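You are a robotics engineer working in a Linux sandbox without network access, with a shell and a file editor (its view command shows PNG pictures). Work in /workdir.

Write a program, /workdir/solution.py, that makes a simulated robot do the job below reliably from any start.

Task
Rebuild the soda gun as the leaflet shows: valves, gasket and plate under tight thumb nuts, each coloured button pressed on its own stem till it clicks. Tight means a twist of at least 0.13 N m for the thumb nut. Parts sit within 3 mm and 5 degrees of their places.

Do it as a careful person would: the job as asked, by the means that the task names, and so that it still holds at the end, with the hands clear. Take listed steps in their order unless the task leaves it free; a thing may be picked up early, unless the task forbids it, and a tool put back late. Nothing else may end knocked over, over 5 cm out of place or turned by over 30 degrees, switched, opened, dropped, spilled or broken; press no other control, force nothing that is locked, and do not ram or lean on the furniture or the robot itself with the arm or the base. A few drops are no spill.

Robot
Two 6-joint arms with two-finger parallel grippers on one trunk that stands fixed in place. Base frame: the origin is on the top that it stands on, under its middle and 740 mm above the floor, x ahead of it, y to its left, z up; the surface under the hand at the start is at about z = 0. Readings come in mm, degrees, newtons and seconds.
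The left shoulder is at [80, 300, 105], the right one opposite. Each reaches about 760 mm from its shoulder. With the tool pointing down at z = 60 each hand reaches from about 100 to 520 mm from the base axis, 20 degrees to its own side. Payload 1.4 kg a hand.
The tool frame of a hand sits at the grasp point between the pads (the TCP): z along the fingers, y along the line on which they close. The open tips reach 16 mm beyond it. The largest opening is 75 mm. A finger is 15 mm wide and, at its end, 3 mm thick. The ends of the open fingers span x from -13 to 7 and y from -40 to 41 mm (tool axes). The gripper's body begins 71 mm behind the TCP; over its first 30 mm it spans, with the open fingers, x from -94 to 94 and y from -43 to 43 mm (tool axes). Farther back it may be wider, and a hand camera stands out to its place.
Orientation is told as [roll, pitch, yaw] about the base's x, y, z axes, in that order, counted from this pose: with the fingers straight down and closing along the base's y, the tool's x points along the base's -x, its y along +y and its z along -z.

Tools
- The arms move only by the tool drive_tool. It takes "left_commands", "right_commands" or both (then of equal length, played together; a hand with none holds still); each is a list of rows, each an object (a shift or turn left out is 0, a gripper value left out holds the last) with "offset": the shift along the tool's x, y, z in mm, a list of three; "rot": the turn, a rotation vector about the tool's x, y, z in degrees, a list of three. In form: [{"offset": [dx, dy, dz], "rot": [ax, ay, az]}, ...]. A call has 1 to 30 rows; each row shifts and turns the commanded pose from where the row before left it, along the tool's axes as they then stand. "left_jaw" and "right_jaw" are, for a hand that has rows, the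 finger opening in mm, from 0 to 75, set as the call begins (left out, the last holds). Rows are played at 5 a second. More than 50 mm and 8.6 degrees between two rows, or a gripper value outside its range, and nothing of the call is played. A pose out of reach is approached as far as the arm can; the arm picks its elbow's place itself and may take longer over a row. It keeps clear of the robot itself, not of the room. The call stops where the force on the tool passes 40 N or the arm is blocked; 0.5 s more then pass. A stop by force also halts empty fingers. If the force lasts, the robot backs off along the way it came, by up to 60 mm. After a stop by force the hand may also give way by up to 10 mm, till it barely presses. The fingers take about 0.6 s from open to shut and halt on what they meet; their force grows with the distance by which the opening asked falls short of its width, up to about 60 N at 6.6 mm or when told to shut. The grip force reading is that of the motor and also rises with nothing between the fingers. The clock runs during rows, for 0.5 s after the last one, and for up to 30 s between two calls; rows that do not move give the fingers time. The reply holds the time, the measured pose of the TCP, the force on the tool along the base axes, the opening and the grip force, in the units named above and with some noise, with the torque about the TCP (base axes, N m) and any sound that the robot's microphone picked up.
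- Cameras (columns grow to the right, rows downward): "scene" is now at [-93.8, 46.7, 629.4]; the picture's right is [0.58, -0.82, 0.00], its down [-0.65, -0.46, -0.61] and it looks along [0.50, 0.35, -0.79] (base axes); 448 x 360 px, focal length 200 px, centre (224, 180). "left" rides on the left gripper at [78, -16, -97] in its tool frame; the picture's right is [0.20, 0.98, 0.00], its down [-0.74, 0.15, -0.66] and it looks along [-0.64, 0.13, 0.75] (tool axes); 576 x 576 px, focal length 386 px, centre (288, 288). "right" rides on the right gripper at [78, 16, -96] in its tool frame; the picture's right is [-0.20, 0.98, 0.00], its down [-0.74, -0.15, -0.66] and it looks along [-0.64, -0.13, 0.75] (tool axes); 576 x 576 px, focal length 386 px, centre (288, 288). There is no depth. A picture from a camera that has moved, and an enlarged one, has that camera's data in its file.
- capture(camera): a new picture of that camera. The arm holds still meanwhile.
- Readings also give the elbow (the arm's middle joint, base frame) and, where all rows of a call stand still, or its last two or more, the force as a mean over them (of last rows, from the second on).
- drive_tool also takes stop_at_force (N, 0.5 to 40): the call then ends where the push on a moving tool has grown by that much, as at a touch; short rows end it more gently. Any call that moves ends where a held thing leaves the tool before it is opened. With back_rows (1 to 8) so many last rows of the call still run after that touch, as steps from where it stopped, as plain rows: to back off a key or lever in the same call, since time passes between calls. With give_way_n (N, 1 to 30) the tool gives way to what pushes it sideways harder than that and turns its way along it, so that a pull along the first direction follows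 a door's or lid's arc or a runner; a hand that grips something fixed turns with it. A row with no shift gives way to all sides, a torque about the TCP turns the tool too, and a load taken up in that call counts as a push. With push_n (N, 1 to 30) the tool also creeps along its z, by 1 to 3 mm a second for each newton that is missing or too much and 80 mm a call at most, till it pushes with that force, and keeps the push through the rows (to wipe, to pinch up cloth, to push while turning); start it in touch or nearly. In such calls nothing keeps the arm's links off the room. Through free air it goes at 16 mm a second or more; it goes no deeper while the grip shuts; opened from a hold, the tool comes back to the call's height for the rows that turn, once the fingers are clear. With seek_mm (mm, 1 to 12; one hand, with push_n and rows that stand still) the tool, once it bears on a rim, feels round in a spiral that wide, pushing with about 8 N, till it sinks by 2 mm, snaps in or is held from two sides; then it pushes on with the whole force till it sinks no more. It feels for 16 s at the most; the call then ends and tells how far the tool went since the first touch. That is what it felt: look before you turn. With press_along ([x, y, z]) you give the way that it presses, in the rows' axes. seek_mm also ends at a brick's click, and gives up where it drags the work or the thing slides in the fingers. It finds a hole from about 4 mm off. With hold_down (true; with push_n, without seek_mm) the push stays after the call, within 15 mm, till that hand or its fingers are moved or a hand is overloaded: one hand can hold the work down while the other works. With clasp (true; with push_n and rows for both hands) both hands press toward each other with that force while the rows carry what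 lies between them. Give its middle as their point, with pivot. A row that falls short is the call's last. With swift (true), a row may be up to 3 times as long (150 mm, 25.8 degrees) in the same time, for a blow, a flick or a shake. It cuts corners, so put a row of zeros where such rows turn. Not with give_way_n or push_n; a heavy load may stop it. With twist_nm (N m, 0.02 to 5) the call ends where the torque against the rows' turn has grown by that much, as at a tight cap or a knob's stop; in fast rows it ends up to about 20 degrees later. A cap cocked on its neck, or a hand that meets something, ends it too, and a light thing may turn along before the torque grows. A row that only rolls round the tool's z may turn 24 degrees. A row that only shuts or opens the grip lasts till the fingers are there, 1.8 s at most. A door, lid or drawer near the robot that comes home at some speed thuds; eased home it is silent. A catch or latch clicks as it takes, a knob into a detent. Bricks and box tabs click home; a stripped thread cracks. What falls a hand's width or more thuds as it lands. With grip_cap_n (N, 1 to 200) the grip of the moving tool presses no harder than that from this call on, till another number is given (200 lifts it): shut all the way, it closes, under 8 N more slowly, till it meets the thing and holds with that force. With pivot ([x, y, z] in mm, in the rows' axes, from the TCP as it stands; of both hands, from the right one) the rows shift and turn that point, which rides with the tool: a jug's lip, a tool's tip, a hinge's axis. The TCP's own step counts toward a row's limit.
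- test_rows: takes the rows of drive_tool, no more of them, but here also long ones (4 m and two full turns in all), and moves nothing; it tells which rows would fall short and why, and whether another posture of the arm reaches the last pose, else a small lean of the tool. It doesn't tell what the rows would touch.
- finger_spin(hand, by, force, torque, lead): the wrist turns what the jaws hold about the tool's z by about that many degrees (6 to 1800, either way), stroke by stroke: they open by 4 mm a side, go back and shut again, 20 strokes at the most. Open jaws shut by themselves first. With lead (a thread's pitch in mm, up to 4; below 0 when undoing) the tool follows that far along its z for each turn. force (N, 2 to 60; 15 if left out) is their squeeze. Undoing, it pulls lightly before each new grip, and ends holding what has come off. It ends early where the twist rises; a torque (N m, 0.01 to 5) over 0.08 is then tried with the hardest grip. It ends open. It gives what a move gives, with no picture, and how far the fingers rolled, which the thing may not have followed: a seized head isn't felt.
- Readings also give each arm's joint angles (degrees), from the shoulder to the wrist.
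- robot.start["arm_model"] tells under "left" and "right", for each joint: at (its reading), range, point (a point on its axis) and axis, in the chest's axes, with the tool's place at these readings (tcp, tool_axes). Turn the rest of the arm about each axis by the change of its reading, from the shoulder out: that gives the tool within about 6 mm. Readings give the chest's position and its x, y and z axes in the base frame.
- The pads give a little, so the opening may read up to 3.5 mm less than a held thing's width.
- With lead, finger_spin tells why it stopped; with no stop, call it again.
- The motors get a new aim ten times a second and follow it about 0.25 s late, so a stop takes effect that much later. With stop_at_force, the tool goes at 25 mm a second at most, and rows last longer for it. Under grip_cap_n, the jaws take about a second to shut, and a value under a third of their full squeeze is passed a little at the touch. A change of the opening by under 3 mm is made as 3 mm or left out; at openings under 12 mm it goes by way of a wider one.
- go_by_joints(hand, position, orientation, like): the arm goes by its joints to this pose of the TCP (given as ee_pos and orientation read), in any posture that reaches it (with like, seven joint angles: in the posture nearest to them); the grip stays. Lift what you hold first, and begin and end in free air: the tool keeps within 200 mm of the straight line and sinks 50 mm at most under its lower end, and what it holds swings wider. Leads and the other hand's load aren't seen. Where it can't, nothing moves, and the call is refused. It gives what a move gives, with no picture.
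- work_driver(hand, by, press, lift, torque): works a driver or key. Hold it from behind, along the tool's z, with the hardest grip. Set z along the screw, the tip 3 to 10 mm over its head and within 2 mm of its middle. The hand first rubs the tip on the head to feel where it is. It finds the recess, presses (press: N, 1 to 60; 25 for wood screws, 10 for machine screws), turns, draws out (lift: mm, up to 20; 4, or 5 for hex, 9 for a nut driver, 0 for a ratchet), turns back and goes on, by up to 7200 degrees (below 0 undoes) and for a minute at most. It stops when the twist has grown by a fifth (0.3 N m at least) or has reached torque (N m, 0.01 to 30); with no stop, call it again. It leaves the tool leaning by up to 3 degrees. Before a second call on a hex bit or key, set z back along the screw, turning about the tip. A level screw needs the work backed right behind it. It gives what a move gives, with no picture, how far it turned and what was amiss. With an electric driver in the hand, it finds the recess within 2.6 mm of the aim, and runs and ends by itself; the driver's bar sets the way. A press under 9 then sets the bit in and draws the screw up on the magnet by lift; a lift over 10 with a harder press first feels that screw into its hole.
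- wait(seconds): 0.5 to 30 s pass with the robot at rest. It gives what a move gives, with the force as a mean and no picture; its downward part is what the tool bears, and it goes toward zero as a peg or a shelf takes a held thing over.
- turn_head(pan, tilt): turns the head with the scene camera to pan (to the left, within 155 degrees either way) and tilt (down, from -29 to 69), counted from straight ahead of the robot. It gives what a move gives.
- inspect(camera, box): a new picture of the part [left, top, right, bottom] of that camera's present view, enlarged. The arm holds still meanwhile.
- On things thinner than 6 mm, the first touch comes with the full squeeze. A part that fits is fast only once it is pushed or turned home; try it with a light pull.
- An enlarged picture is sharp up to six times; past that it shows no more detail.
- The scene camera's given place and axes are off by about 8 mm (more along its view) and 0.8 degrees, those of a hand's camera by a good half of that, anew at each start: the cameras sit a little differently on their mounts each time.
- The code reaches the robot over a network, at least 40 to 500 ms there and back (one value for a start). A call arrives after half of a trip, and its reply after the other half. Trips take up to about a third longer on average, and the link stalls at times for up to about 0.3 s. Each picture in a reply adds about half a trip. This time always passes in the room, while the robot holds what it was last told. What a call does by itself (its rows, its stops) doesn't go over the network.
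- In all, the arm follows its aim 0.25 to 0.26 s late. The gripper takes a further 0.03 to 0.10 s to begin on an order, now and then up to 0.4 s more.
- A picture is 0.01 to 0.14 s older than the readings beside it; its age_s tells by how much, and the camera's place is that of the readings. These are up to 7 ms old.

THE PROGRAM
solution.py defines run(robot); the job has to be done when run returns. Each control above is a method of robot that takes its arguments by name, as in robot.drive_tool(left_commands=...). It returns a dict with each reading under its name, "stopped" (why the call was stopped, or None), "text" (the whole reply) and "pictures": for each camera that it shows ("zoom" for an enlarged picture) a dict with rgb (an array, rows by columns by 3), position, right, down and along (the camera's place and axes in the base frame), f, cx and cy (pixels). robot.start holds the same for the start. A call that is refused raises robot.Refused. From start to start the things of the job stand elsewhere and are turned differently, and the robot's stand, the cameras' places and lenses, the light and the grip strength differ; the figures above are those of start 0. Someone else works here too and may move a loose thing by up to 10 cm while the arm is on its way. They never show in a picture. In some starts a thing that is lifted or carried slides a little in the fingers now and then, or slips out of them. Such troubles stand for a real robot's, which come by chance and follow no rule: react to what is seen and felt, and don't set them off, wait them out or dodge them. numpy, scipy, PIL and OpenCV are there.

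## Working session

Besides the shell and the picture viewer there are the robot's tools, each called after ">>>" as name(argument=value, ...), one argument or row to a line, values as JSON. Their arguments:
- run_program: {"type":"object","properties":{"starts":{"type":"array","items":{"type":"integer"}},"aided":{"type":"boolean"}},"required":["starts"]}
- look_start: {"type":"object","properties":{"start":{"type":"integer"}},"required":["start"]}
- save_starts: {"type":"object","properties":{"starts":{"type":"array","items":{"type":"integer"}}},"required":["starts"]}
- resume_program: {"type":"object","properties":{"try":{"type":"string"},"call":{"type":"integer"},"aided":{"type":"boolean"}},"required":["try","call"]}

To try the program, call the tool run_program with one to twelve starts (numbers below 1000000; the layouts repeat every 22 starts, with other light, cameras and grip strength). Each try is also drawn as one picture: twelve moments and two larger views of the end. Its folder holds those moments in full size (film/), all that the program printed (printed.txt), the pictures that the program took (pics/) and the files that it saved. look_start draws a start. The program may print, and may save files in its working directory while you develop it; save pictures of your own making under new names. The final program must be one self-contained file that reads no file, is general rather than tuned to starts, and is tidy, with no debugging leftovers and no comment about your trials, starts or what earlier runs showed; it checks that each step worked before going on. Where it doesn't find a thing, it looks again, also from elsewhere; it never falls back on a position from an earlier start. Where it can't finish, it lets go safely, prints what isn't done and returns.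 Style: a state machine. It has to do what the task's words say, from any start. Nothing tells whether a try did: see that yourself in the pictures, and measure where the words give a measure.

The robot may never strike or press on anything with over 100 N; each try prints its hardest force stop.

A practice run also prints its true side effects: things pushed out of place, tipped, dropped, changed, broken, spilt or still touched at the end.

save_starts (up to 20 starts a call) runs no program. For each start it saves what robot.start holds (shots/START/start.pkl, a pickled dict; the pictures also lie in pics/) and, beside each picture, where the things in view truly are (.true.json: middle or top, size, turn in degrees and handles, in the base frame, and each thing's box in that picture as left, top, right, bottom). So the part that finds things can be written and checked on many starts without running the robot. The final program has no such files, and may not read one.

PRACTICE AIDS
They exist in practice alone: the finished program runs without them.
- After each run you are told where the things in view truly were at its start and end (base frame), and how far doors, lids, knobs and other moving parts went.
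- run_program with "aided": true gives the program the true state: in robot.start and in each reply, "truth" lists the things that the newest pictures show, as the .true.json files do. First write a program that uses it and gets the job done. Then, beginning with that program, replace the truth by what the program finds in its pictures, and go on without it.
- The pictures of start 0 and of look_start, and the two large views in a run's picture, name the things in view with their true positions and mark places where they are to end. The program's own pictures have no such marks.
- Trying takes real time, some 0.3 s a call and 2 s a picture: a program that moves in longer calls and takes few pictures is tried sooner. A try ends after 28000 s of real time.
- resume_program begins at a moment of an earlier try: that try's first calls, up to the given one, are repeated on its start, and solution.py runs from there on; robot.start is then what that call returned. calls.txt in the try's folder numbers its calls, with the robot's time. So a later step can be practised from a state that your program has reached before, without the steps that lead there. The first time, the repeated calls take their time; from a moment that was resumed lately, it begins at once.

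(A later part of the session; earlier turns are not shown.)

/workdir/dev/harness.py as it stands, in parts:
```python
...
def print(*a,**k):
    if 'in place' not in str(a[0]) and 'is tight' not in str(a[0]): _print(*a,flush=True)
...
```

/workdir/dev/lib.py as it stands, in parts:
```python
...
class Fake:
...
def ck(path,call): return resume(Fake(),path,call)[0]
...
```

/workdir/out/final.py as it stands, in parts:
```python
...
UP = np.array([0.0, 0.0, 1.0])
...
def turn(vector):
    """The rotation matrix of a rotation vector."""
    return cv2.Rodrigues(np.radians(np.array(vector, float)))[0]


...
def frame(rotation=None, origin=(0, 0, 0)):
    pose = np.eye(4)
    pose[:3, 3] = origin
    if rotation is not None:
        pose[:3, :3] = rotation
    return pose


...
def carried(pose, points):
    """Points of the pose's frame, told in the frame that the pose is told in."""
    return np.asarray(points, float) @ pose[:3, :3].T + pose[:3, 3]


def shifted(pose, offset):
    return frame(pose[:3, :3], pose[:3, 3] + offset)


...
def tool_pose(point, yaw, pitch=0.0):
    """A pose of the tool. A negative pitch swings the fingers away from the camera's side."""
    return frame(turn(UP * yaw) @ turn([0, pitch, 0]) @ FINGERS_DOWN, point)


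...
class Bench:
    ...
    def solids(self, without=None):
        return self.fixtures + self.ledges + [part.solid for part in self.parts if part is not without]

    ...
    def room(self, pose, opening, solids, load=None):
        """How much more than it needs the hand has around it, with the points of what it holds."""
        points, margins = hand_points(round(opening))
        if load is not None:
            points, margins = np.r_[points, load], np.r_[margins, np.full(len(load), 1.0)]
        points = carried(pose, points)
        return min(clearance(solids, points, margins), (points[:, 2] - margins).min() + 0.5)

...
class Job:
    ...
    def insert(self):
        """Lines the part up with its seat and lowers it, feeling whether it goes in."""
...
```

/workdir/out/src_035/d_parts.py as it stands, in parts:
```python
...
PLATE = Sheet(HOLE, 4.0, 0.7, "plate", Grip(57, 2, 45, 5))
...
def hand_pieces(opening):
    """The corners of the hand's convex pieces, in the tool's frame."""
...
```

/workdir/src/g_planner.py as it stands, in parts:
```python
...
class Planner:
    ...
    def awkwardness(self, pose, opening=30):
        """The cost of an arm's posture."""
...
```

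```bash
cd /workdir && export OMP_NUM_THREADS=1; sed -n 330,420p src/d_parts.py; cat > dev/w1.py <<'E'
import sys; sys.path.insert(0,'/workdir/dev')
from lib import *
job=ck('040_start63',318); job.hand.robot=Fake(); P=job.planner; b=job.bench
part=[p for p in b.parts if p.shape is PLATE][0]; seat=job.seat
print(part.pose, part.tilt)
others=b.solids(without=part)
for yaw in (-90,90):
  for roll in (0,-10,10,-19,19):
    for aside in (-70,-56,-42,-28,0,28,42,56,70):
        row=[]
        for pitch in (-24,-8,0,8,24):
            pose=part.pose @ tool_pose([0,aside,-3.5],yaw,pitch) @ frame(turn([roll,0,0])) @ frame(None,-16*UP)
            tips=carried(pose,np.concatenate(hand_pieces(64)[4:]))[:,2].min(); pose=shifted(pose,UP*max(-tips,0))
            row.append('%5.1f/%5.1f/%4.1f/%s'%(b.room(shifted(pose,5*UP),64,others), b.room(shifted(pose,-15*pose[:3,2]),64,others),max(-tips,0),'%.0f'%P.awkwardness(pose,64)))
        print(yaw,roll,aside,*row)
E
python3 dev/w1.py
```

```text
    def middle(self):
        return carried(self.pose, UP * self.shape.height / 2)

    @property
    def axis(self):
        """Points along its axis."""
        return carried(self.pose, np.outer(np.linspace(0.05, 0.95, 7) * self.shape.height, UP))

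    @property
    def tilt(self):
        return np.degrees(np.arccos(np.clip(self.pose[2, 2], -1, 1)))

    @property
    def lying(self):
        return 45 < self.tilt < 135

    @cached_property
    def solid(self):
        return Solid(carried(self.pose, self.shape.corners()))


@dataclass(eq=False)
class Seat:
    """Where a part belongs, with the pose that it rests in there.

    On its way down, the part's foot meets the mark at the depth above that pose.
    """
    kind: str
    shape: Shape
    pose: np.ndarray
    depth: float
    mark: Shape = None
    fast: bool = False
    done: bool = False

    @property
    def rim(self):
        return shifted(self.pose, UP * self.depth)

    def bears(self, part):
        offset = (part.pose - self.pose)[:3, 3]
        return part.shape is self.shape and length(offset * [1, 1, 0.45]) < 3.2 and part.tilt < 12


[[  0.9    0.29  -0.32 392.85]
 [ -0.29   0.96   0.06 224.15]
 [  0.32   0.04   0.94  12.98]
 [  0.     0.     0.     1.  ]] 19.09606113034358
-90 0 -70 -18.9/-17.5/ 5.2/0 -13.9/-12.7/ 3.7/0 -14.1/-13.6/ 3.4/0 -14.0/-13.4/ 4.0/0 -13.9/-13.7/ 5.4/0
-90 0 -56 -18.2/-15.9/ 4.6/0 -16.8/-15.7/ 3.1/0 -14.0/-13.3/ 2.8/0 -14.1/-14.0/ 3.5/0 -14.0/-13.7/ 4.8/0
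-90 0 -42 -16.7/-15.6/ 4.0/0 -18.1/-16.7/ 2.5/0 -18.1/-16.8/ 2.2/0 -15.7/-13.9/ 2.9/0 -14.4/-14.2/ 4.3/0
-90 0 -28 -16.6/-14.2/ 3.4/0 -17.4/-16.4/ 1.9/0 -18.8/-17.5/ 1.6/0 -18.1/-16.8/ 2.3/0 -15.4/-14.8/ 3.7/0
-90 0 0 -13.1/-10.4/ 2.3/0 -17.6/-15.7/ 0.8/0 -19.3/-18.2/ 0.5/0 -19.9/-18.9/ 1.2/0 -19.9/-18.5/ 2.5/0
-90 0 28  -8.7/ -5.7/ 1.1/0 -14.2/-11.2/ 0.0/0 -18.7/-15.5/ 0.0/0 -21.4/-19.9/ 0.0/0 -23.0/-22.6/ 1.4/0
-90 0 42  -6.4/ -5.7/ 0.6/0 -13.2/ -9.5/ 0.0/0 -16.7/-13.2/ 0.0/0 -21.3/-18.1/ 0.0/0 -22.8/-22.4/ 0.8/0
-90 0 56  -6.6/ -2.2/ 0.0/0 -10.3/ -7.7/ 0.0/0 -15.4/-10.9/ 0.0/0 -22.6/-17.3/ 0.0/0 -22.3/-23.5/ 0.2/0
-90 0 70  -2.4/  0.4/ 0.0/0  -8.8/ -7.2/ 0.0/0 -13.1/ -9.9/ 0.0/0 -21.9/-15.2/ 0.0/0 -22.5/-24.6/ 0.0/0
-90 -10 -70 -21.8/-21.6/10.4/0 -13.9/-13.3/ 9.3/0 -13.9/-13.3/ 9.0/0 -13.8/-13.5/ 9.6/0 -13.8/-13.4/10.5/0
-90 -10 -56 -23.5/-23.0/ 9.9/0 -19.9/-18.8/ 8.7/0 -15.0/-13.8/ 8.5/0 -13.9/-13.6/ 9.0/0 -14.1/-13.7/ 9.9/0
-90 -10 -42 -22.7/-21.3/ 9.3/0 -22.9/-22.1/ 8.2/0 -23.2/-22.4/ 7.9/0 -19.4/-17.3/ 8.5/0 -13.9/-14.3/ 9.3/0
-90 -10 -28 -20.8/-19.6/ 8.7/0 -22.7/-21.8/ 7.6/0 -22.5/-22.0/ 7.3/0 -22.7/-22.3/ 7.9/0 -20.3/-17.5/ 8.8/0
-90 -10 0 -17.5/-15.9/ 7.6/0 -23.0/-21.5/ 6.4/0 -24.0/-22.4/ 6.2/0 -23.7/-22.7/ 6.7/0 -23.9/-23.3/ 7.6/0
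-90 -10 28 -14.0/-12.2/ 6.4/0 -20.3/-17.5/ 5.3/0 -23.8/-21.8/ 5.0/0 -24.5/-24.4/ 5.6/0 -24.1/-24.3/ 6.5/0
-90 -10 42 -11.6/-10.3/ 5.8/0 -18.6/-16.5/ 4.7/0 -23.8/-20.9/ 4.4/0 -24.9/-24.5/ 5.0/0 -24.1/-24.3/ 5.9/0
-90 -10 56  -9.9/ -8.6/ 5.3/0 -17.6/-14.6/ 4.1/0 -22.3/-19.2/ 3.9/0 -24.9/-24.5/ 4.4/0 -25.0/-24.3/ 5.3/0
-90 -10 70  -8.2/ -7.0/ 4.7/0 -15.7/-13.3/ 3.6/0 -22.1/-17.4/ 3.3/0 -24.9/-24.2/ 3.9/0 -23.7/-24.5/ 4.7/0
-90 10 -70 -13.0/-10.5/ 0.0/0  -8.5/ -6.9/ 0.0/0  -9.7/ -7.2/ 0.0/0  -9.4/ -7.4/ 0.0/0  -9.7/ -7.8/ 0.0/0
-90 10 -56 -11.8/ -9.8/ 0.0/0 -11.9/-10.0/ 0.0/0  -9.6/ -6.2/ 0.0/0 -10.6/ -8.0/ 0.0/0 -11.3/ -8.8/ 0.0/0
-90 10 -42 -11.8/ -9.8/ 0.0/0 -12.4/ -9.4/ 0.0/0 -11.7/ -9.2/ 0.0/0 -12.0/ -9.7/ 0.0/0 -11.5/ -9.9/ 0.0/0
-90 10 -28 -10.3/ -7.8/ 0.0/0 -11.8/-10.0/ 0.0/0 -12.3/ -9.4/ 0.0/0 -11.3/-10.3/ 0.0/0 -12.5/-10.8/ 0.0/0
-90 10 0  -6.4/ -3.1/ 0.0/0 -10.6/ -8.1/ 0.0/0 -12.4/ -9.9/ 0.0/0 -12.2/-10.9/ 0.0/0 -12.9/-12.1/ 0.0/0
-90 10 28  -1.1/  2.0/ 0.0/0  -6.4/ -3.3/ 0.0/0 -10.5/ -5.5/ 0.0/0 -13.9/-10.4/ 0.0/0 -14.4/-12.9/ 0.0/0
-90 10 42   0.7/  4.6/ 0.0/0  -4.6/ -0.8/ 0.0/0  -7.5/ -4.5/ 0.0/0 -13.5/ -8.4/ 0.0/0 -14.3/-14.4/ 0.0/0
-90 10 56   3.9/  7.0/ 0.0/0  -2.8/  0.3/ 0.0/0  -5.6/ -2.3/ 0.0/0 -11.9/ -6.1/ 0.0/0 -13.1/-13.8/ 0.0/0
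-90 10 70   5.9/  9.8/ 0.0/inf  -2.3/  4.0/ 0.0/0  -4.7/ -1.5/ 0.0/0 -10.5/ -5.6/ 0.0/0 -12.7/-14.2/ 0.0/0
-90 -19 -70 -22.2/-23.3/14.8/0 -13.9/-14.3/14.0/0 -14.0/-13.5/13.7/0 -13.8/-13.4/14.2/0 -13.7/-13.5/14.7/0
-90 -19 -56 -23.7/-23.7/14.2/0 -23.2/-22.7/13.4/0 -18.5/-17.9/13.2/0 -14.0/-13.2/13.7/0 -14.1/-13.5/14.1/0
-90 -19 -42 -23.7/-23.7/13.6/0 -23.8/-23.3/12.8/0 -23.6/-23.3/12.6/0 -23.4/-21.6/13.1/0 -14.3/-14.0/13.5/0
-90 -19 -28 -23.7/-23.7/13.1/0 -23.8/-23.3/12.3/0 -23.9/-23.6/12.0/0 -23.7/-23.4/12.5/0 -23.5/-21.7/12.9/0
-90 -19 0 -23.3/-23.1/11.9/0 -24.1/-23.7/11.1/0 -24.1/-23.8/10.9/0 -23.8/-24.0/11.4/0 -24.2/-23.8/11.8/0
-90 -19 28 -18.9/-19.4/10.8/0 -24.2/-23.7/10.0/0 -24.6/-24.1/ 9.7/0 -24.4/-24.2/10.2/0 -24.7/-23.8/10.6/0
-90 -19 42 -17.6/-17.8/10.2/0 -24.2/-22.0/ 9.4/0 -25.2/-24.1/ 9.1/0 -24.9/-24.4/ 9.6/0 -24.7/-24.6/10.1/0
-90 -19 56 -15.7/-15.2/ 9.6/0 -22.7/-21.3/ 8.8/0 -25.5/-24.1/ 8.6/0 -24.4/-24.9/ 9.1/0 -24.7/-24.6/ 9.5/0
-90 -19 70 -13.8/-13.9/ 9.0/0 -21.9/-19.8/ 8.2/0 -25.5/-24.0/ 8.0/0 -25.2/-24.9/ 8.5/0 -24.7/-25.0/ 8.9/0
-90 19 -70  -6.1/ -2.6/ 0.0/0  -2.6/ -0.2/ 0.0/0  -2.9/ -0.1/ 0.0/0  -2.6/ -0.1/ 0.0/0  -2.6/ -0.0/ 0.0/0
-90 19 -56  -5.5/ -3.5/ 0.0/0  -5.9/ -2.6/ 0.0/0  -4.0/ -2.0/ 0.0/0  -2.9/  0.1/ 0.0/0  -2.8/  0.1/ 0.0/0
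-90 19 -42  -5.3/ -2.4/ 0.0/0  -5.7/ -3.3/ 0.0/0  -5.4/ -2.5/ 0.0/0  -4.8/ -2.3/ 0.0/0  -2.9/ -0.3/ 0.0/0
-90 19 -28  -4.8/ -0.3/ 0.0/0  -5.4/ -2.9/ 0.0/0  -5.3/ -3.2/ 0.0/0  -5.7/ -3.6/ 0.0/0  -5.3/ -2.2/ 0.0/0
-90 19 0   0.8/  5.1/ 0.0/0  -3.7/ -0.4/ 0.0/0  -6.0/ -2.2/ 0.0/0  -5.5/ -3.9/ 0.0/0  -6.1/ -3.9/ 0.0/0
-90 19 28   6.4/ 10.9/ 0.0/0   1.5/  5.2/ 0.0/0  -2.6/  2.2/ 0.0/0  -6.6/ -1.9/ 0.0/0  -5.6/ -3.8/ 0.0/0
-90 19 42   8.4/ 12.0/ 0.0/0   2.8/  8.3/ 0.0/0  -0.1/  4.7/ 0.0/0  -5.2/ -0.3/ 0.0/0  -4.2/ -4.4/ 0.0/0
-90 19 56   5.7/ 12.0/ 0.0/0   4.2/  9.8/ 0.0/0   1.4/  6.1/ 0.0/0  -4.9/  1.5/ 0.0/0  -3.4/ -3.2/ 0.0/0
-90 19 70   3.9/ 12.0/ 0.0/inf   4.7/ 12.0/ 0.0/0   4.0/  9.2/ 0.0/0  -3.2/  3.2/ 0.0/0  -2.5/ -1.7/ 0.0/0
90 0 -70 -13.3/-13.5/ 5.6/0 -16.8/-13.9/ 4.1/0 -17.4/-16.1/ 3.4/0 -18.8/-17.0/ 3.6/0 -19.8/-17.7/ 5.0/0
90 0 -56 -14.7/-13.2/ 5.0/0 -16.9/-15.5/ 3.5/0 -17.7/-16.4/ 2.8/0 -17.8/-16.7/ 3.0/0 -18.1/-16.5/ 4.4/0
90 0 -42 -15.1/-15.0/ 4.5/0 -17.6/-15.5/ 3.0/0 -18.1/-17.0/ 2.2/0 -18.2/-16.9/ 2.5/0 -16.4/-13.8/ 3.8/0
90 0 -28 -17.7/-15.8/ 3.9/0 -18.4/-17.1/ 2.4/0 -18.8/-17.4/ 1.6/0 -17.3/-15.2/ 1.9/0 -14.1/-11.8/ 3.3/0
90 0 0 -19.3/-18.6/ 2.7/0 -15.4/-13.9/ 1.2/0 -14.0/-12.0/ 0.5/0 -12.8/-10.9/ 0.7/0  -9.1/ -7.2/ 2.1/0
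90 0 28 -15.5/-15.2/ 1.6/0 -11.0/-10.3/ 0.1/0  -9.2/ -8.2/ 0.0/0  -7.9/ -5.7/ 0.0/0  -4.2/ -3.0/ 1.0/0
90 0 42 -13.6/-13.4/ 1.0/0  -8.9/ -8.2/ 0.0/0  -7.0/ -6.0/ 0.0/0  -5.0/ -3.7/ 0.0/0  -1.3/ -0.8/ 0.4/0
90 0 56 -11.1/-11.5/ 0.4/0  -6.7/ -5.4/ 0.0/0  -4.7/ -3.5/ 0.0/0  -2.8/ -2.1/ 0.0/0   1.8/  1.6/ 0.0/0
90 0 70  -7.2/ -9.4/ 0.0/0  -4.6/ -3.4/ 0.0/0  -2.5/ -1.1/ 0.0/0   0.1/  0.3/ 0.0/0   4.4/  4.7/ 0.0/0
90 -10 -70  -9.8/ -7.2/ 0.2/0 -11.8/ -9.4/ 0.0/0 -12.5/ -9.5/ 0.0/0 -12.9/-10.1/ 0.0/0 -12.9/-10.6/ 0.0/0
90 -10 -56 -10.6/ -7.1/ 0.0/0 -11.9/-10.3/ 0.0/0 -11.4/ -9.7/ 0.0/0 -11.9/ -9.7/ 0.0/0 -11.9/ -9.1/ 0.0/0
90 -10 -42 -10.4/ -9.4/ 0.0/0 -11.6/ -9.9/ 0.0/0 -11.9/ -9.1/ 0.0/0 -12.0/ -9.4/ 0.0/0  -8.8/ -6.5/ 0.0/0
90 -10 -28 -12.1/ -9.3/ 0.0/0 -11.4/-10.1/ 0.0/0 -10.9/ -9.1/ 0.0/0  -9.2/ -7.2/ 0.0/0  -5.8/ -3.7/ 0.0/0
90 -10 0 -12.4/-10.5/ 0.0/0  -8.1/ -6.0/ 0.0/0  -6.2/ -3.8/ 0.0/0  -3.8/ -1.2/ 0.0/0  -0.0/  1.8/ 0.0/0
90 -10 28  -7.5/ -6.3/ 0.0/0  -2.6/ -0.4/ 0.0/0  -0.2/  1.9/ 0.0/0   1.4/  3.6/ 0.0/0   6.0/  7.8/ 0.0/0
90 -10 42  -5.0/ -4.2/ 0.0/0   0.4/  2.1/ 0.0/0   2.7/  4.5/ 0.0/0   4.1/  6.2/ 0.0/0   8.9/ 10.7/ 0.0/0
90 -10 56  -2.6/ -1.6/ 0.0/0   3.0/  4.3/ 0.0/0   5.2/  6.8/ 0.0/0   7.0/  9.3/ 0.0/0   8.2/ 12.0/ 0.0/0
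90 -10 70   1.4/  1.1/ 0.0/0   5.5/  6.8/ 0.0/0   7.8/  9.3/ 0.0/0   9.8/ 12.0/ 0.0/0   8.8/ 12.0/ 0.0/0
90 10 -70 -13.7/-13.0/10.7/0 -21.3/-19.0/ 9.7/0 -23.1/-21.6/ 9.1/0 -23.9/-23.3/ 9.3/0 -23.9/-24.4/10.3/0
90 10 -56 -17.7/-15.6/10.1/0 -21.5/-20.6/ 9.1/0 -22.9/-22.0/ 8.5/0 -23.7/-22.3/ 8.7/0 -23.9/-23.2/ 9.7/0
90 10 -42 -19.8/-19.5/ 9.5/0 -21.8/-20.6/ 8.6/0 -23.2/-22.4/ 7.9/0 -22.8/-21.8/ 8.1/0 -22.6/-21.4/ 9.1/0
90 10 -28 -21.4/-20.5/ 9.0/0 -22.6/-22.1/ 8.0/0 -22.5/-21.9/ 7.3/0 -22.5/-21.5/ 7.5/0 -20.6/-19.4/ 8.5/0
90 10 0 -23.9/-23.3/ 7.8/0 -21.8/-20.0/ 6.8/0 -20.6/-18.5/ 6.2/0 -19.3/-17.4/ 6.4/0 -16.5/-15.6/ 7.4/0
90 10 28 -22.6/-21.9/ 6.7/0 -18.1/-17.1/ 5.7/0 -16.7/-15.3/ 5.0/0 -15.3/-13.4/ 5.2/0 -12.1/-11.8/ 6.2/0
90 10 42 -21.0/-20.5/ 6.1/0 -16.3/-15.6/ 5.1/0 -14.8/-13.8/ 4.4/0 -13.4/-11.8/ 4.7/0  -9.9/ -9.6/ 5.7/0
90 10 56 -17.3/-18.9/ 5.5/0 -14.4/-13.9/ 4.5/0 -12.8/-12.3/ 3.9/0 -11.4/ -9.9/ 4.1/0  -5.9/ -7.5/ 5.1/0
90 10 70 -15.0/-17.2/ 4.9/0 -11.3/-12.1/ 4.0/0  -9.6/-10.4/ 3.3/0  -7.4/ -7.9/ 3.5/0  -4.9/ -5.2/ 4.5/0
90 -19 -70  -2.5/  0.3/ 0.0/0  -5.0/ -2.9/ 0.0/0  -5.4/ -3.1/ 0.0/0  -5.2/ -3.4/ 0.0/0  -6.1/ -2.8/ 0.0/0
90 -19 -56  -5.7/ -1.0/ 0.0/0  -5.7/ -3.5/ 0.0/0  -5.5/ -2.2/ 0.0/0  -6.0/ -2.7/ 0.0/0  -4.1/ -0.6/ 0.0/0
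90 -19 -42  -5.0/ -2.7/ 0.0/0  -5.1/ -2.3/ 0.0/0  -5.3/ -2.5/ 0.0/0  -4.5/ -1.5/ 0.0/0  -1.5/  0.7/ 0.0/0
90 -19 -28  -5.2/ -2.3/ 0.0/0  -5.8/ -3.4/ 0.0/0  -3.9/ -1.3/ 0.0/0  -1.6/  0.0/ 0.0/0   0.9/  4.6/ 0.0/0
90 -19 0  -4.5/ -2.4/ 0.0/0  -0.1/  2.5/ 0.0/0   1.6/  4.4/ 0.0/0   4.3/  6.7/ 0.0/0   8.9/ 12.0/ 0.0/0
90 -19 28   1.2/  3.5/ 0.0/0   6.2/  8.1/ 0.0/0   8.4/ 10.6/ 0.0/0  10.4/ 12.0/ 0.0/0  11.0/ 12.0/ 0.0/0
90 -19 42   4.0/  6.0/ 0.0/0   9.2/ 11.4/ 0.0/0  11.4/ 12.0/ 0.0/0  11.9/ 12.0/ 0.0/0   8.1/ 11.9/ 0.0/0
90 -19 56   5.5/  8.9/ 0.0/0   5.2/ 12.0/ 0.0/0   4.8/ 12.0/ 0.0/0   4.3/ 12.0/ 0.0/0   5.2/  9.1/ 0.0/0
90 -19 70   3.8/ 11.7/ 0.0/0   4.4/ 12.0/ 0.0/0   5.0/ 12.0/ 0.0/0   4.8/ 12.0/ 0.0/0   2.4/  6.2/ 0.0/0
90 19 -70 -16.8/-13.4/14.9/0 -23.6/-22.4/14.3/0 -24.3/-24.0/13.8/0 -24.5/-25.0/14.0/0 -24.3/-24.6/14.6/0
90 19 -56 -21.6/-20.6/14.3/0 -23.7/-23.1/13.8/0 -24.3/-24.0/13.2/0 -24.5/-24.9/13.4/0 -23.8/-24.2/14.0/0
90 19 -42 -22.9/-22.7/13.7/0 -23.7/-23.5/13.2/0 -24.3/-23.7/12.6/0 -24.5/-24.2/12.8/0 -23.8/-24.2/13.5/0
90 19 -28 -23.2/-23.3/13.1/0 -23.8/-23.5/12.6/0 -23.9/-23.5/12.0/0 -24.5/-24.1/12.2/0 -23.8/-24.2/12.9/0
90 19 0 -23.8/-23.7/12.0/0 -24.0/-23.6/11.5/0 -23.9/-23.5/10.9/0 -23.7/-23.4/11.1/0 -22.8/-23.1/11.7/0
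90 19 28 -23.8/-23.7/10.8/0 -24.0/-23.6/10.3/0 -22.8/-22.4/ 9.7/0 -21.5/-20.7/ 9.9/0 -19.7/-19.8/10.6/0
90 19 42 -23.5/-23.6/10.3/0 -22.7/-22.2/ 9.7/0 -21.2/-20.8/ 9.2/0 -19.9/-19.4/ 9.4/0 -16.4/-17.8/10.0/0
90 19 56 -23.5/-23.6/ 9.7/0 -19.3/-20.7/ 9.2/0 -17.9/-19.2/ 8.6/0 -16.2/-17.7/ 8.8/0 -14.2/-15.6/ 9.4/0
90 19 70 -22.5/-23.6/ 9.1/0 -16.8/-19.1/ 8.6/0 -15.2/-17.6/ 8.0/0 -14.1/-16.0/ 8.2/0 -11.8/-13.8/ 8.9/0
```

```bash
cd /workdir && export OMP_NUM_THREADS=1; grep -n -B1 -A3 "NONE\|\*\*" runs/040_start80/trace.txt | cut -c1-420; echo; grep -n -B2 -A3 "\*\*" runs/040_start109/trace.txt | cut -c1-600; cat dev/u7.py; cat dev/harness.py
```

```text
8-  CHOOSE:204 APPROACH:204 [grasp y0 p0 r0 a0 o19] AIM:206 [confirm@208 1.29 [167. 473.  18.] [ 0.5  1.7 -0. ] t0] TAKE:208 CARRY:213 GAUGE:215 [gauge@216 0.82 [-0.1 -0.3 -0.7] lean -0.5->-0.3] INSERT:216 [rim@217 1.12 [-0.  -0.2 -0. ]] [down [ 1.3 -0.5 -0.7] od 11 F[3.0, 0.3, 6.1]] CHECK:226 [seated@227 1.31 [ 0.8 -0.4 -0. ] t0.4]
9:  CHOOSE:227 APPROACH:227 [grasp NONE] AIM:252 [confirm@254 1.27 [107. 351.  19.] [0.  0.3 0. ] t0] ** there is no way to take the valve
10-  RECOVER:254
11-  CHOOSE:254 APPROACH:254 [grasp y15 p-24 r0 a0 o19] AIM:256 [confirm@258 1.28 [510. 529.  19.] [0.8 1.3 0. ] t0] TAKE:258 CARRY:266 GAUGE:268 [gauge@269 1.23 [-0.2 -0.2 -1.6] lean 24.1->24.7] INSERT:269 [rim@270 1.13 [ 0.5 -0.3  0.1]] [down [ 1.9 -0.8 -0.8] od 10 F[-0.8, 0.7, 7.3]] CHECK:278 [seated@279 1.32 [ 0.9 -0.8 -0.1] t0.1]
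12:  CHOOSE:279 APPROACH:279 [grasp NONE] AIM:306 [confirm@308 1.28 [107. 351.  19.] [-0.3  0.1  0. ] t0] ** there is no way to take the valve
13-  RECOVER:308
14:  CHOOSE:308 APPROACH:308 [grasp NONE] AIM:330 [confirm@332 1.30 [106. 352.  19.] [-0.2  0.3  0. ] t0] ** there is no way to take the valve
15-  RECOVER:332
16-  CHOOSE:332 APPROACH:332
17-  CHOOSE:332 SEARCH:332 [ident@335 [208. 427.  18.] 0.76->1.01 purple button t0 1.01] [ident@336 [436. 526.  23.] 0.66->0.41 -] [ident@337 [394. 525.  23.] 0.61->0.36 -] [ident@338 [313. 520.  23.] 0.58->0.36 -] [ident@339 [438. 484.  23.] 0.57->0.39 -] [ident@342 [107. 351.  18.] 0.98->1.31 valve t0 1.31]
--
19-  CHOOSE:373 APPROACH:373 [grasp y-89 p0 r0 a0 o69] AIM:375 [confirm@377 1.38 [470. 326.  13.] [ 0.2  0.1 -0.1] t0] TAKE:377 CARRY:383 GAUGE:385 [gauge@386 1.29 [ 0.1 -0.4  0.2] lean 0.1->0.1] INSERT:386 [rim@386 1.29 [-0.   0.1 -0.2]] [settle@387 [-0.4  0.3 -1.2] in 8] [down [0.2 1.  2. ] od 14 F[2.5, -0.9, 10.4]] CHECK:400 [seated@401 1.01 [-0.5  0.4  0.1] t0.1]
20:  CHOOSE:401 APPROACH:401 [grasp y116 p8 r0 a0 o69] AIM:404 [confirm@406 1.38 [488.  81.  14.] [ 0.3 -1.   0.1] t0] TAKE:406 CARRY:414 [!417 stopped in row 6 (left hand): the held thing left the tool; the commanded pose is now the measured one] ** a part has slipped out of the hand
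21-  RECOVER:417
22-  CHOOSE:417 SEARCH:417 [ident@429 [361. 249.  87.] 1.00->1.41 plate t5 1.41]
23-  CHOOSE:429 APPROACH:429 [grasp y-46 p-8 r0 a0 o69] AIM:431 [confirm@433 1.39 [360. 248.  87.] [-0.6 -0.7 -0.1] t5] TAKE:433 CARRY:438 GAUGE:440 [gauge@441 1.20 [ 0.2 -0.3  0.2] lean 8.0->7.9] INSERT:441 [rim@441 1.20 [-0.   0.1 -0.2]] [down [1.3 0.3 2.2] od 13 F[0.8, 0.4, 6.6]] CHECK:453 [seated@454 0.99 [-0.1  1.   0.1] t0.1]
24:  CHOOSE:454 APPROACH:454 [grasp y-15 p0 r0 a0 o32] AIM:457 [ident@459 [211. 244.  10.] 0.98->0.64 -] [ident@460 [212. 244.  10.] 1.00->0.43 -] [ident@461 [212. 244.  10.] 0.97->0.40 -] [confirm@462 0.03 NONE at [241.4 195.1  10. ]] ** the thumb nut is not where it was
25-  RECOVER:462
26-  CHOOSE:462 APPROACH:462 [grasp y45 p0 r0 a0 o32] AIM:465 [confirm@467 0.99 [137. 213.  10.] [ 0.6 -1.4  0.1] t0] TAKE:467 CARRY:472 GAUGE:474 [gauge@475 0.99 [ 0.  -0.3 -0.1] lean 0.1->0.4] INSERT:475 [rim@476 0.84 [ 0.7 -0.1  0. ]] [down [ 0.7 -0.  -0.4] od 10 F[2.2, -0.1, 6.7]] CHECK:485 [seated@486 0.92 [-0.5 -0.3  0.4] t0.1] REGRIP:486 TIGHTEN:489 [!554 stopped in row 24 (left hand): the torque grew by the a
27-  CHOOSE:565 SEARCH:565 [ident@568 [205. 253.  10.] 1.05->1.06 thumb nut t0 1.06]

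12-  CHOOSE:301 APPROACH:301 [grasp y-68 p0 r0 a0 o69] AIM:303 [confirm@305 1.39 [469. 114.  14.] [ 0.2 -0.2  0.5] t1] TAKE:305 CARRY:314 GAUGE:316 [gauge@317 1.26 [ 0.5 -0.3  0.4] lean 0.2->0.3] INSERT:317 [rim@317 1.26 [ 0.5 -0.4 -0.5]] [down [0.3 0.2 1.5] od 13 F[-0.1, -0.4, 8.3]] CHECK:324 [seated@325 0.93 [0.3 0.7 0.7] t0.4]
13-  CHOOSE:325 APPROACH:325 [grasp y-30 p0 r0 a0 o32] AIM:328 [confirm@330 0.98 [238. 220.  10.] [ 0.4 -0.1  0.1] t0] TAKE:330 CARRY:335 GAUGE:337 [gauge@338 0.90 [-0.3 -0.2 -0. ] lean 0.0->0.1] INSERT:338 [rim@339 0.43 [0. 0. 0.]] [settle@340 [ 1.8 -2.   0.3] in 8] [down [ 0.6  0.5 -0.6] od 10 F[1.9, -0.4, 6.9]] CHECK:353 [seated@354 0.86 [-0.4 -0.1  0.2] t0.4] REGRIP:354 TIGHTEN:357 [!421 stopped in row 24 (left hand): the torque grew by the amount asked; the commanded pose is now the measured one] CHECK:429 [seated@430 0.84 [ 0.2 -0.2 -5.1] t0.5]
14:  CHOOSE:430 APPROACH:430 [grasp y0 p0 r0 a0 o32] AIM:432 [confirm@434 0.98 [222. 132.  10.] [ 0.5 -0.8  0. ] t0] TAKE:434 CARRY:438 GAUGE:440 [gauge@441 0.90 [ 0.2 -0.3  0.3] lean -0.2->0.1] INSERT:441 [rim@442 0.68 [ 0.8 -0.3  0.1]] [down [ 0.8 -0.3 -0.5] od 10 F[4.7, -0.6, 7.0]] CHECK:450 [seated@451 0.88 [ 0.1 -0.2  0.1] t0.3] REGRIP:451 TIGHTEN:453 [!516 stopped in row 25 (left hand): the torque grew by the amount asked; the commanded pose is now the measured one] ** a place is out of reach
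15:  RECOVER:524 ** a place is out of reach
16-  RECOVER:526
17-  CHOOSE:526 CHECK:526 [seated@527 0.80 [ 0.3 -0.2 -5.3] t0.4] REGRIP:527 TIGHTEN:534 [!536 stopped in row 3 (left hand): the torque grew by the amount asked; the commanded pose is now the measured one] CHECK:542 [seated@543 0.88 [ 0.1 -0.3 -5.3] t0.2]
18-  CHOOSE:543 APPROACH:543 [grasp y30 p0 r0 a0 o27] AIM:546 [confirm@548 0.98 [117. 165.   7.] [ 0.7 -0.1  0.1] t0 col 2/40] TAKE:548 CARRY:553 GAUGE:555 [gauge@556 0.58 [-0.  -0.2 -0.1] lean -0.3->0.1] INSERT:556 [rim@557 0.94 [0.3 0.2 0. ]] PRESS:565 [!567 heard: snap] [down [ 0.4 -0.  -1.6] od 19 F[2.8, -0.3, 10.0]] CHECK:570 [seated@571 0.83 [-0.1  0.   0.4] t0.2]
from lib import *
job=ck('036_start21',705); b=job.bench; pl=job.planner; seat=next(s for s in b.seats if not s.done); part=b.parts_for(seat)[0]
others=b.solids(without=part); az=b.arm.azimuth(part.middle); places=pl.places_on(part.shape,seat.pose)
for y,p,r in ((-60,8,10),(-60,8,0),(-45,8,0),(-45,16,0),(-60,0,0),(30,8,0),(30,16,0),(15,16,0),(-30,16,0),(90,0,0),(75,8,0)):
    g=Grasp(part,az+y,p,r,0,False,27); j=b.arm.joints_for(g.pose)
    if j is None: print(y,p,r,None); continue
    poses=[g.back(d) for d in (0,15,30,45)]; poses+=[shifted(poses[-1],UP*k) for k in (25,50) if poses[-1][2,3]+k<130]
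    print(y,p,r,'lee %.0f'%b.arm.leeway(j,27),'awk %.1f %.1f blind %.1f tight %.1f onward %.1f'%(pl.awkwardness(g.pose,27),pl.awkwardness(g.back(45),27),pl.blindness(g.back(45),part),pl.tightness(poses,27,others+[part.solid]),pl.putting(part.shape,g.hold,places,others)[0]),j.round())
# ---- dev harness
import pickle, time, os, json
np.set_printoptions(precision=1,suppress=True,linewidth=220)
T0=time.time();LIMIT=6000;TRACE=[None];LOG=[];VIEWS=[];NCALL=[0];TRUTH=[[]];NOTES=[]
class Spy:
    def __init__(s,robot): s.r=robot; s.start=robot.start; s.Refused=robot.Refused
    def __getattr__(s,name):
        f=getattr(s.r,name)
        def call(**k):
            if NCALL[0]>2400 or time.time()-T0>LIMIT: raise SystemError('watchdog')
            try: r=f(**k)
            finally: NCALL[0]+=1
            if 'truth' in r: TRUTH[0]=r['truth']
            LOG.append((NCALL[0],name,{a:(len(b) if a.endswith('commands') else b) for a,b in k.items()},{a:b for a,b in r.items() if a not in('pictures','truth')}))
            if name!='test_rows' and extra(r): NOTES.append('!%d %s'%(NCALL[0],' | '.join(extra(r))[:110]))
            return r
        return call
_look=Hand.look
def _spylook(self,*a,**k):
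    v=_look(self,*a,**k); v.call=NCALL[0]; v.truth=TRUTH[0]; v.items=[]
    VIEWS.append({k:x for k,x in v.__dict__.items() if k not in('rgb',)}); return v
Hand.look=_spylook
_fit=Edges.fit
def _spyfit(self,shape,pose,*a,**k):
    p,s=_fit(self,shape,pose,*a,**k); self.view.items.append((getattr(shape,'name','bores'),p,s)); return p,s
Edges.fit=_spyfit
def extra(r): return [l for l in r['text'].split('\n') if l.startswith(('stopped','heard')) or 'out of reach' in l or 'left the tool' in l]
def wrap(cls,name,tell):
    f=getattr(cls,name)
    def g(self,*a,**k):
        r=f(self,*a,**k)
        try: NOTES.append(tell(self,r,*a))
        except Exception as e: NOTES.append('tell %s %r'%(name,e))
        return r
    setattr(cls,name,g)
def last(): 
    it=VIEWS[-1]['items']; return '%.2f'%max(i[2] for i in it) if it else '-'
def margin(p):
    if p.colour is None: return ''
    g=sorted(colour_gap(p.colour,n) for n in COLOURS); return ' col %.0f/%.0f'%(g[0],g[1]-g[0])
wrap(Scout,'confirm',lambda s,r,p,*a:'confirm@%d %s %s'%(NCALL[0],last(),'NONE at %s'%p.middle if r is None else '%s %s t%.0f%s'%(r.middle.round(),(r.middle-p.middle),r.tilt,margin(r))))
wrap(Scout,'identify',lambda s,r,g,w:'ident@%d %s %.2f->%s %s'%(NCALL[0],g.middle.round(),g.score,last(),'-' if len(s.settled)<2 or s.settled[-2] is not g else '%s t%.0f %.2f'%(s.settled[-1].kind,s.settled[-1].tilt,s.settled[-1].score)))
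wrap(Scout,'gauge',lambda s,r,p,h,*t:'gauge@%d %s %s'%(NCALL[0],last(),'NONE' if r is None else '%s lean %.1f->%.1f'%((r-h)[:3,3],lean_of(h),lean_of(r))))
wrap(Scout,'rim',lambda s,r,seat,h:'rim@%d %s %s'%(NCALL[0],last(),(r-seat.rim)[:3,3]))
wrap(Scout,'seated',lambda s,r,seat:'seated@%d %s %s'%(NCALL[0],last(),'NONE' if r is None else '%s t%.1f'%((r.pose-seat.pose)[:3,3],r.tilt)))
wrap(Planner,'taking',lambda s,g,p,seat:'grasp NONE' if g is None else 'grasp y%.0f p%d r%d a%d%s o%d'%(wrapped(bearing(g.pose[:3,1])-90-s.arm.azimuth(p.middle)),g.pitch,g.roll,g.aside,' sl'*g.slanted,g.opening))
_ease=Hand.ease
def _spyease(self):
    if JOB and JOB[0].hold is not None: NOTES.append('down %s od %.0f F%s'%((JOB[0].held.pose-JOB[0].seat.pose)[:3,3],self.overdrive,self.reply['left_ft_force']))
    _ease(self)
Hand.ease=_spyease
_settle=Hand.settle
def _spysettle(self,goal,*a,**k):
    m=(goal-self.pose)[:3,3]; n=NCALL[0]; _settle(self,goal,*a,**k)
    if length(m)>8 or NCALL[0]-n>6: NOTES.append('settle@%d %s in %d'%(n,m,NCALL[0]-n))
Hand.settle=_spysettle
JOB=[]
_print=print
def print(*a,**k):
    if 'in place' not in str(a[0]) and 'is tight' not in str(a[0]): _print(*a,flush=True)
class _P(pickle.Pickler):
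    def persistent_id(s,o):
        if isinstance(o,Spy): return 'robot'
        if isinstance(o,(Shape,Pattern)) and any(o is x for x in globals().values()): return 'g:'+[k for k,x in globals().items() if x is o][0]
        if isinstance(o,type) and globals().get(o.__name__) is o and o.__module__==Hand.__module__: return 'g:'+o.__name__
class _U(pickle.Unpickler):
    def persistent_load(s,k): return s.robot if k=='robot' else globals()[k[2:]]
def save(job,state):
    job.hand.reply={k:v for k,v in job.hand.reply.items() if k!='pictures'}
    with open('ck%d.pkl'%NCALL[0],'wb') as f: _P(f).dump((job,state))
def light(start):
    s=dict(start); s['pictures']={'left':start['pictures']['left']}; return s
def resume(robot,path,call):
    u=_U(open('/workdir/runs/%s/ck%d.pkl'%(path,call),'rb'));u.robot=Spy(robot);u.robot.start=pickle.load(open('/workdir/runs/'+path+'/data.pkl','rb'))['start'];NCALL[0]=call
    return u.load()
def drive(job,state):
    JOB[:]=[job];line=[];t0=time.time()
    def flush():
        if line: open('trace.txt','a').write('  '+' '.join(line)+'\n'); line.clear()
    try:
        while state is not None:
            name=state.__name__
            quiet=name in('choose','search') and getattr(job,'tour',None) and not job.bench.parts_for(job.seat)
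            if name in('choose','carry','recover'): save(job,name)
            if name in('choose','recover') and not quiet: flush()
            if not quiet: line.append('%s:%d'%(name.upper(),NCALL[0]))
            try: state=state()
            except (Trouble,job.hand.robot.Refused) as e:
                line+=['[%s]'%n for n in NOTES]+['** %s'%e];NOTES.clear();flush();state=job.setback(e)
            line+=['[%s]'%n for n in NOTES];NOTES.clear()
            if name=='survey': line.append('\n  '+'; '.join('%s %s %.2f%s'%(p.kind,p.middle.round(),p.score,margin(p)) for p in job.bench.parts)+' shifts %s'%[(m@job.bench.gun.pose-job.bench.gun.pose)[:3,3] for m in job.scout.sheet_shifts.values()]+' gun %s'%job.bench.gun.pose[:2,3] if job.bench.seats else '')
    finally:
        line+=['[%s]'%n for n in NOTES];flush();print('calls',NCALL[0],'real %.0f cpu %.0f'%(time.time()-t0,time.process_time()))
        pickle.dump(dict(start=light(job.hand.robot.start),values=job.hand.arm.values,log=LOG,views=VIEWS),open('data.pkl','wb'))
def run(robot):
    if 'arm_model' in robot.start: job=Job(Spy(robot)); return drive(job,job.survey)
    path,call=open('/workdir/dev/resume.txt').read().split()[:2]
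    job,state=resume(robot,path,int(call)); drive(job,getattr(job,state))
```

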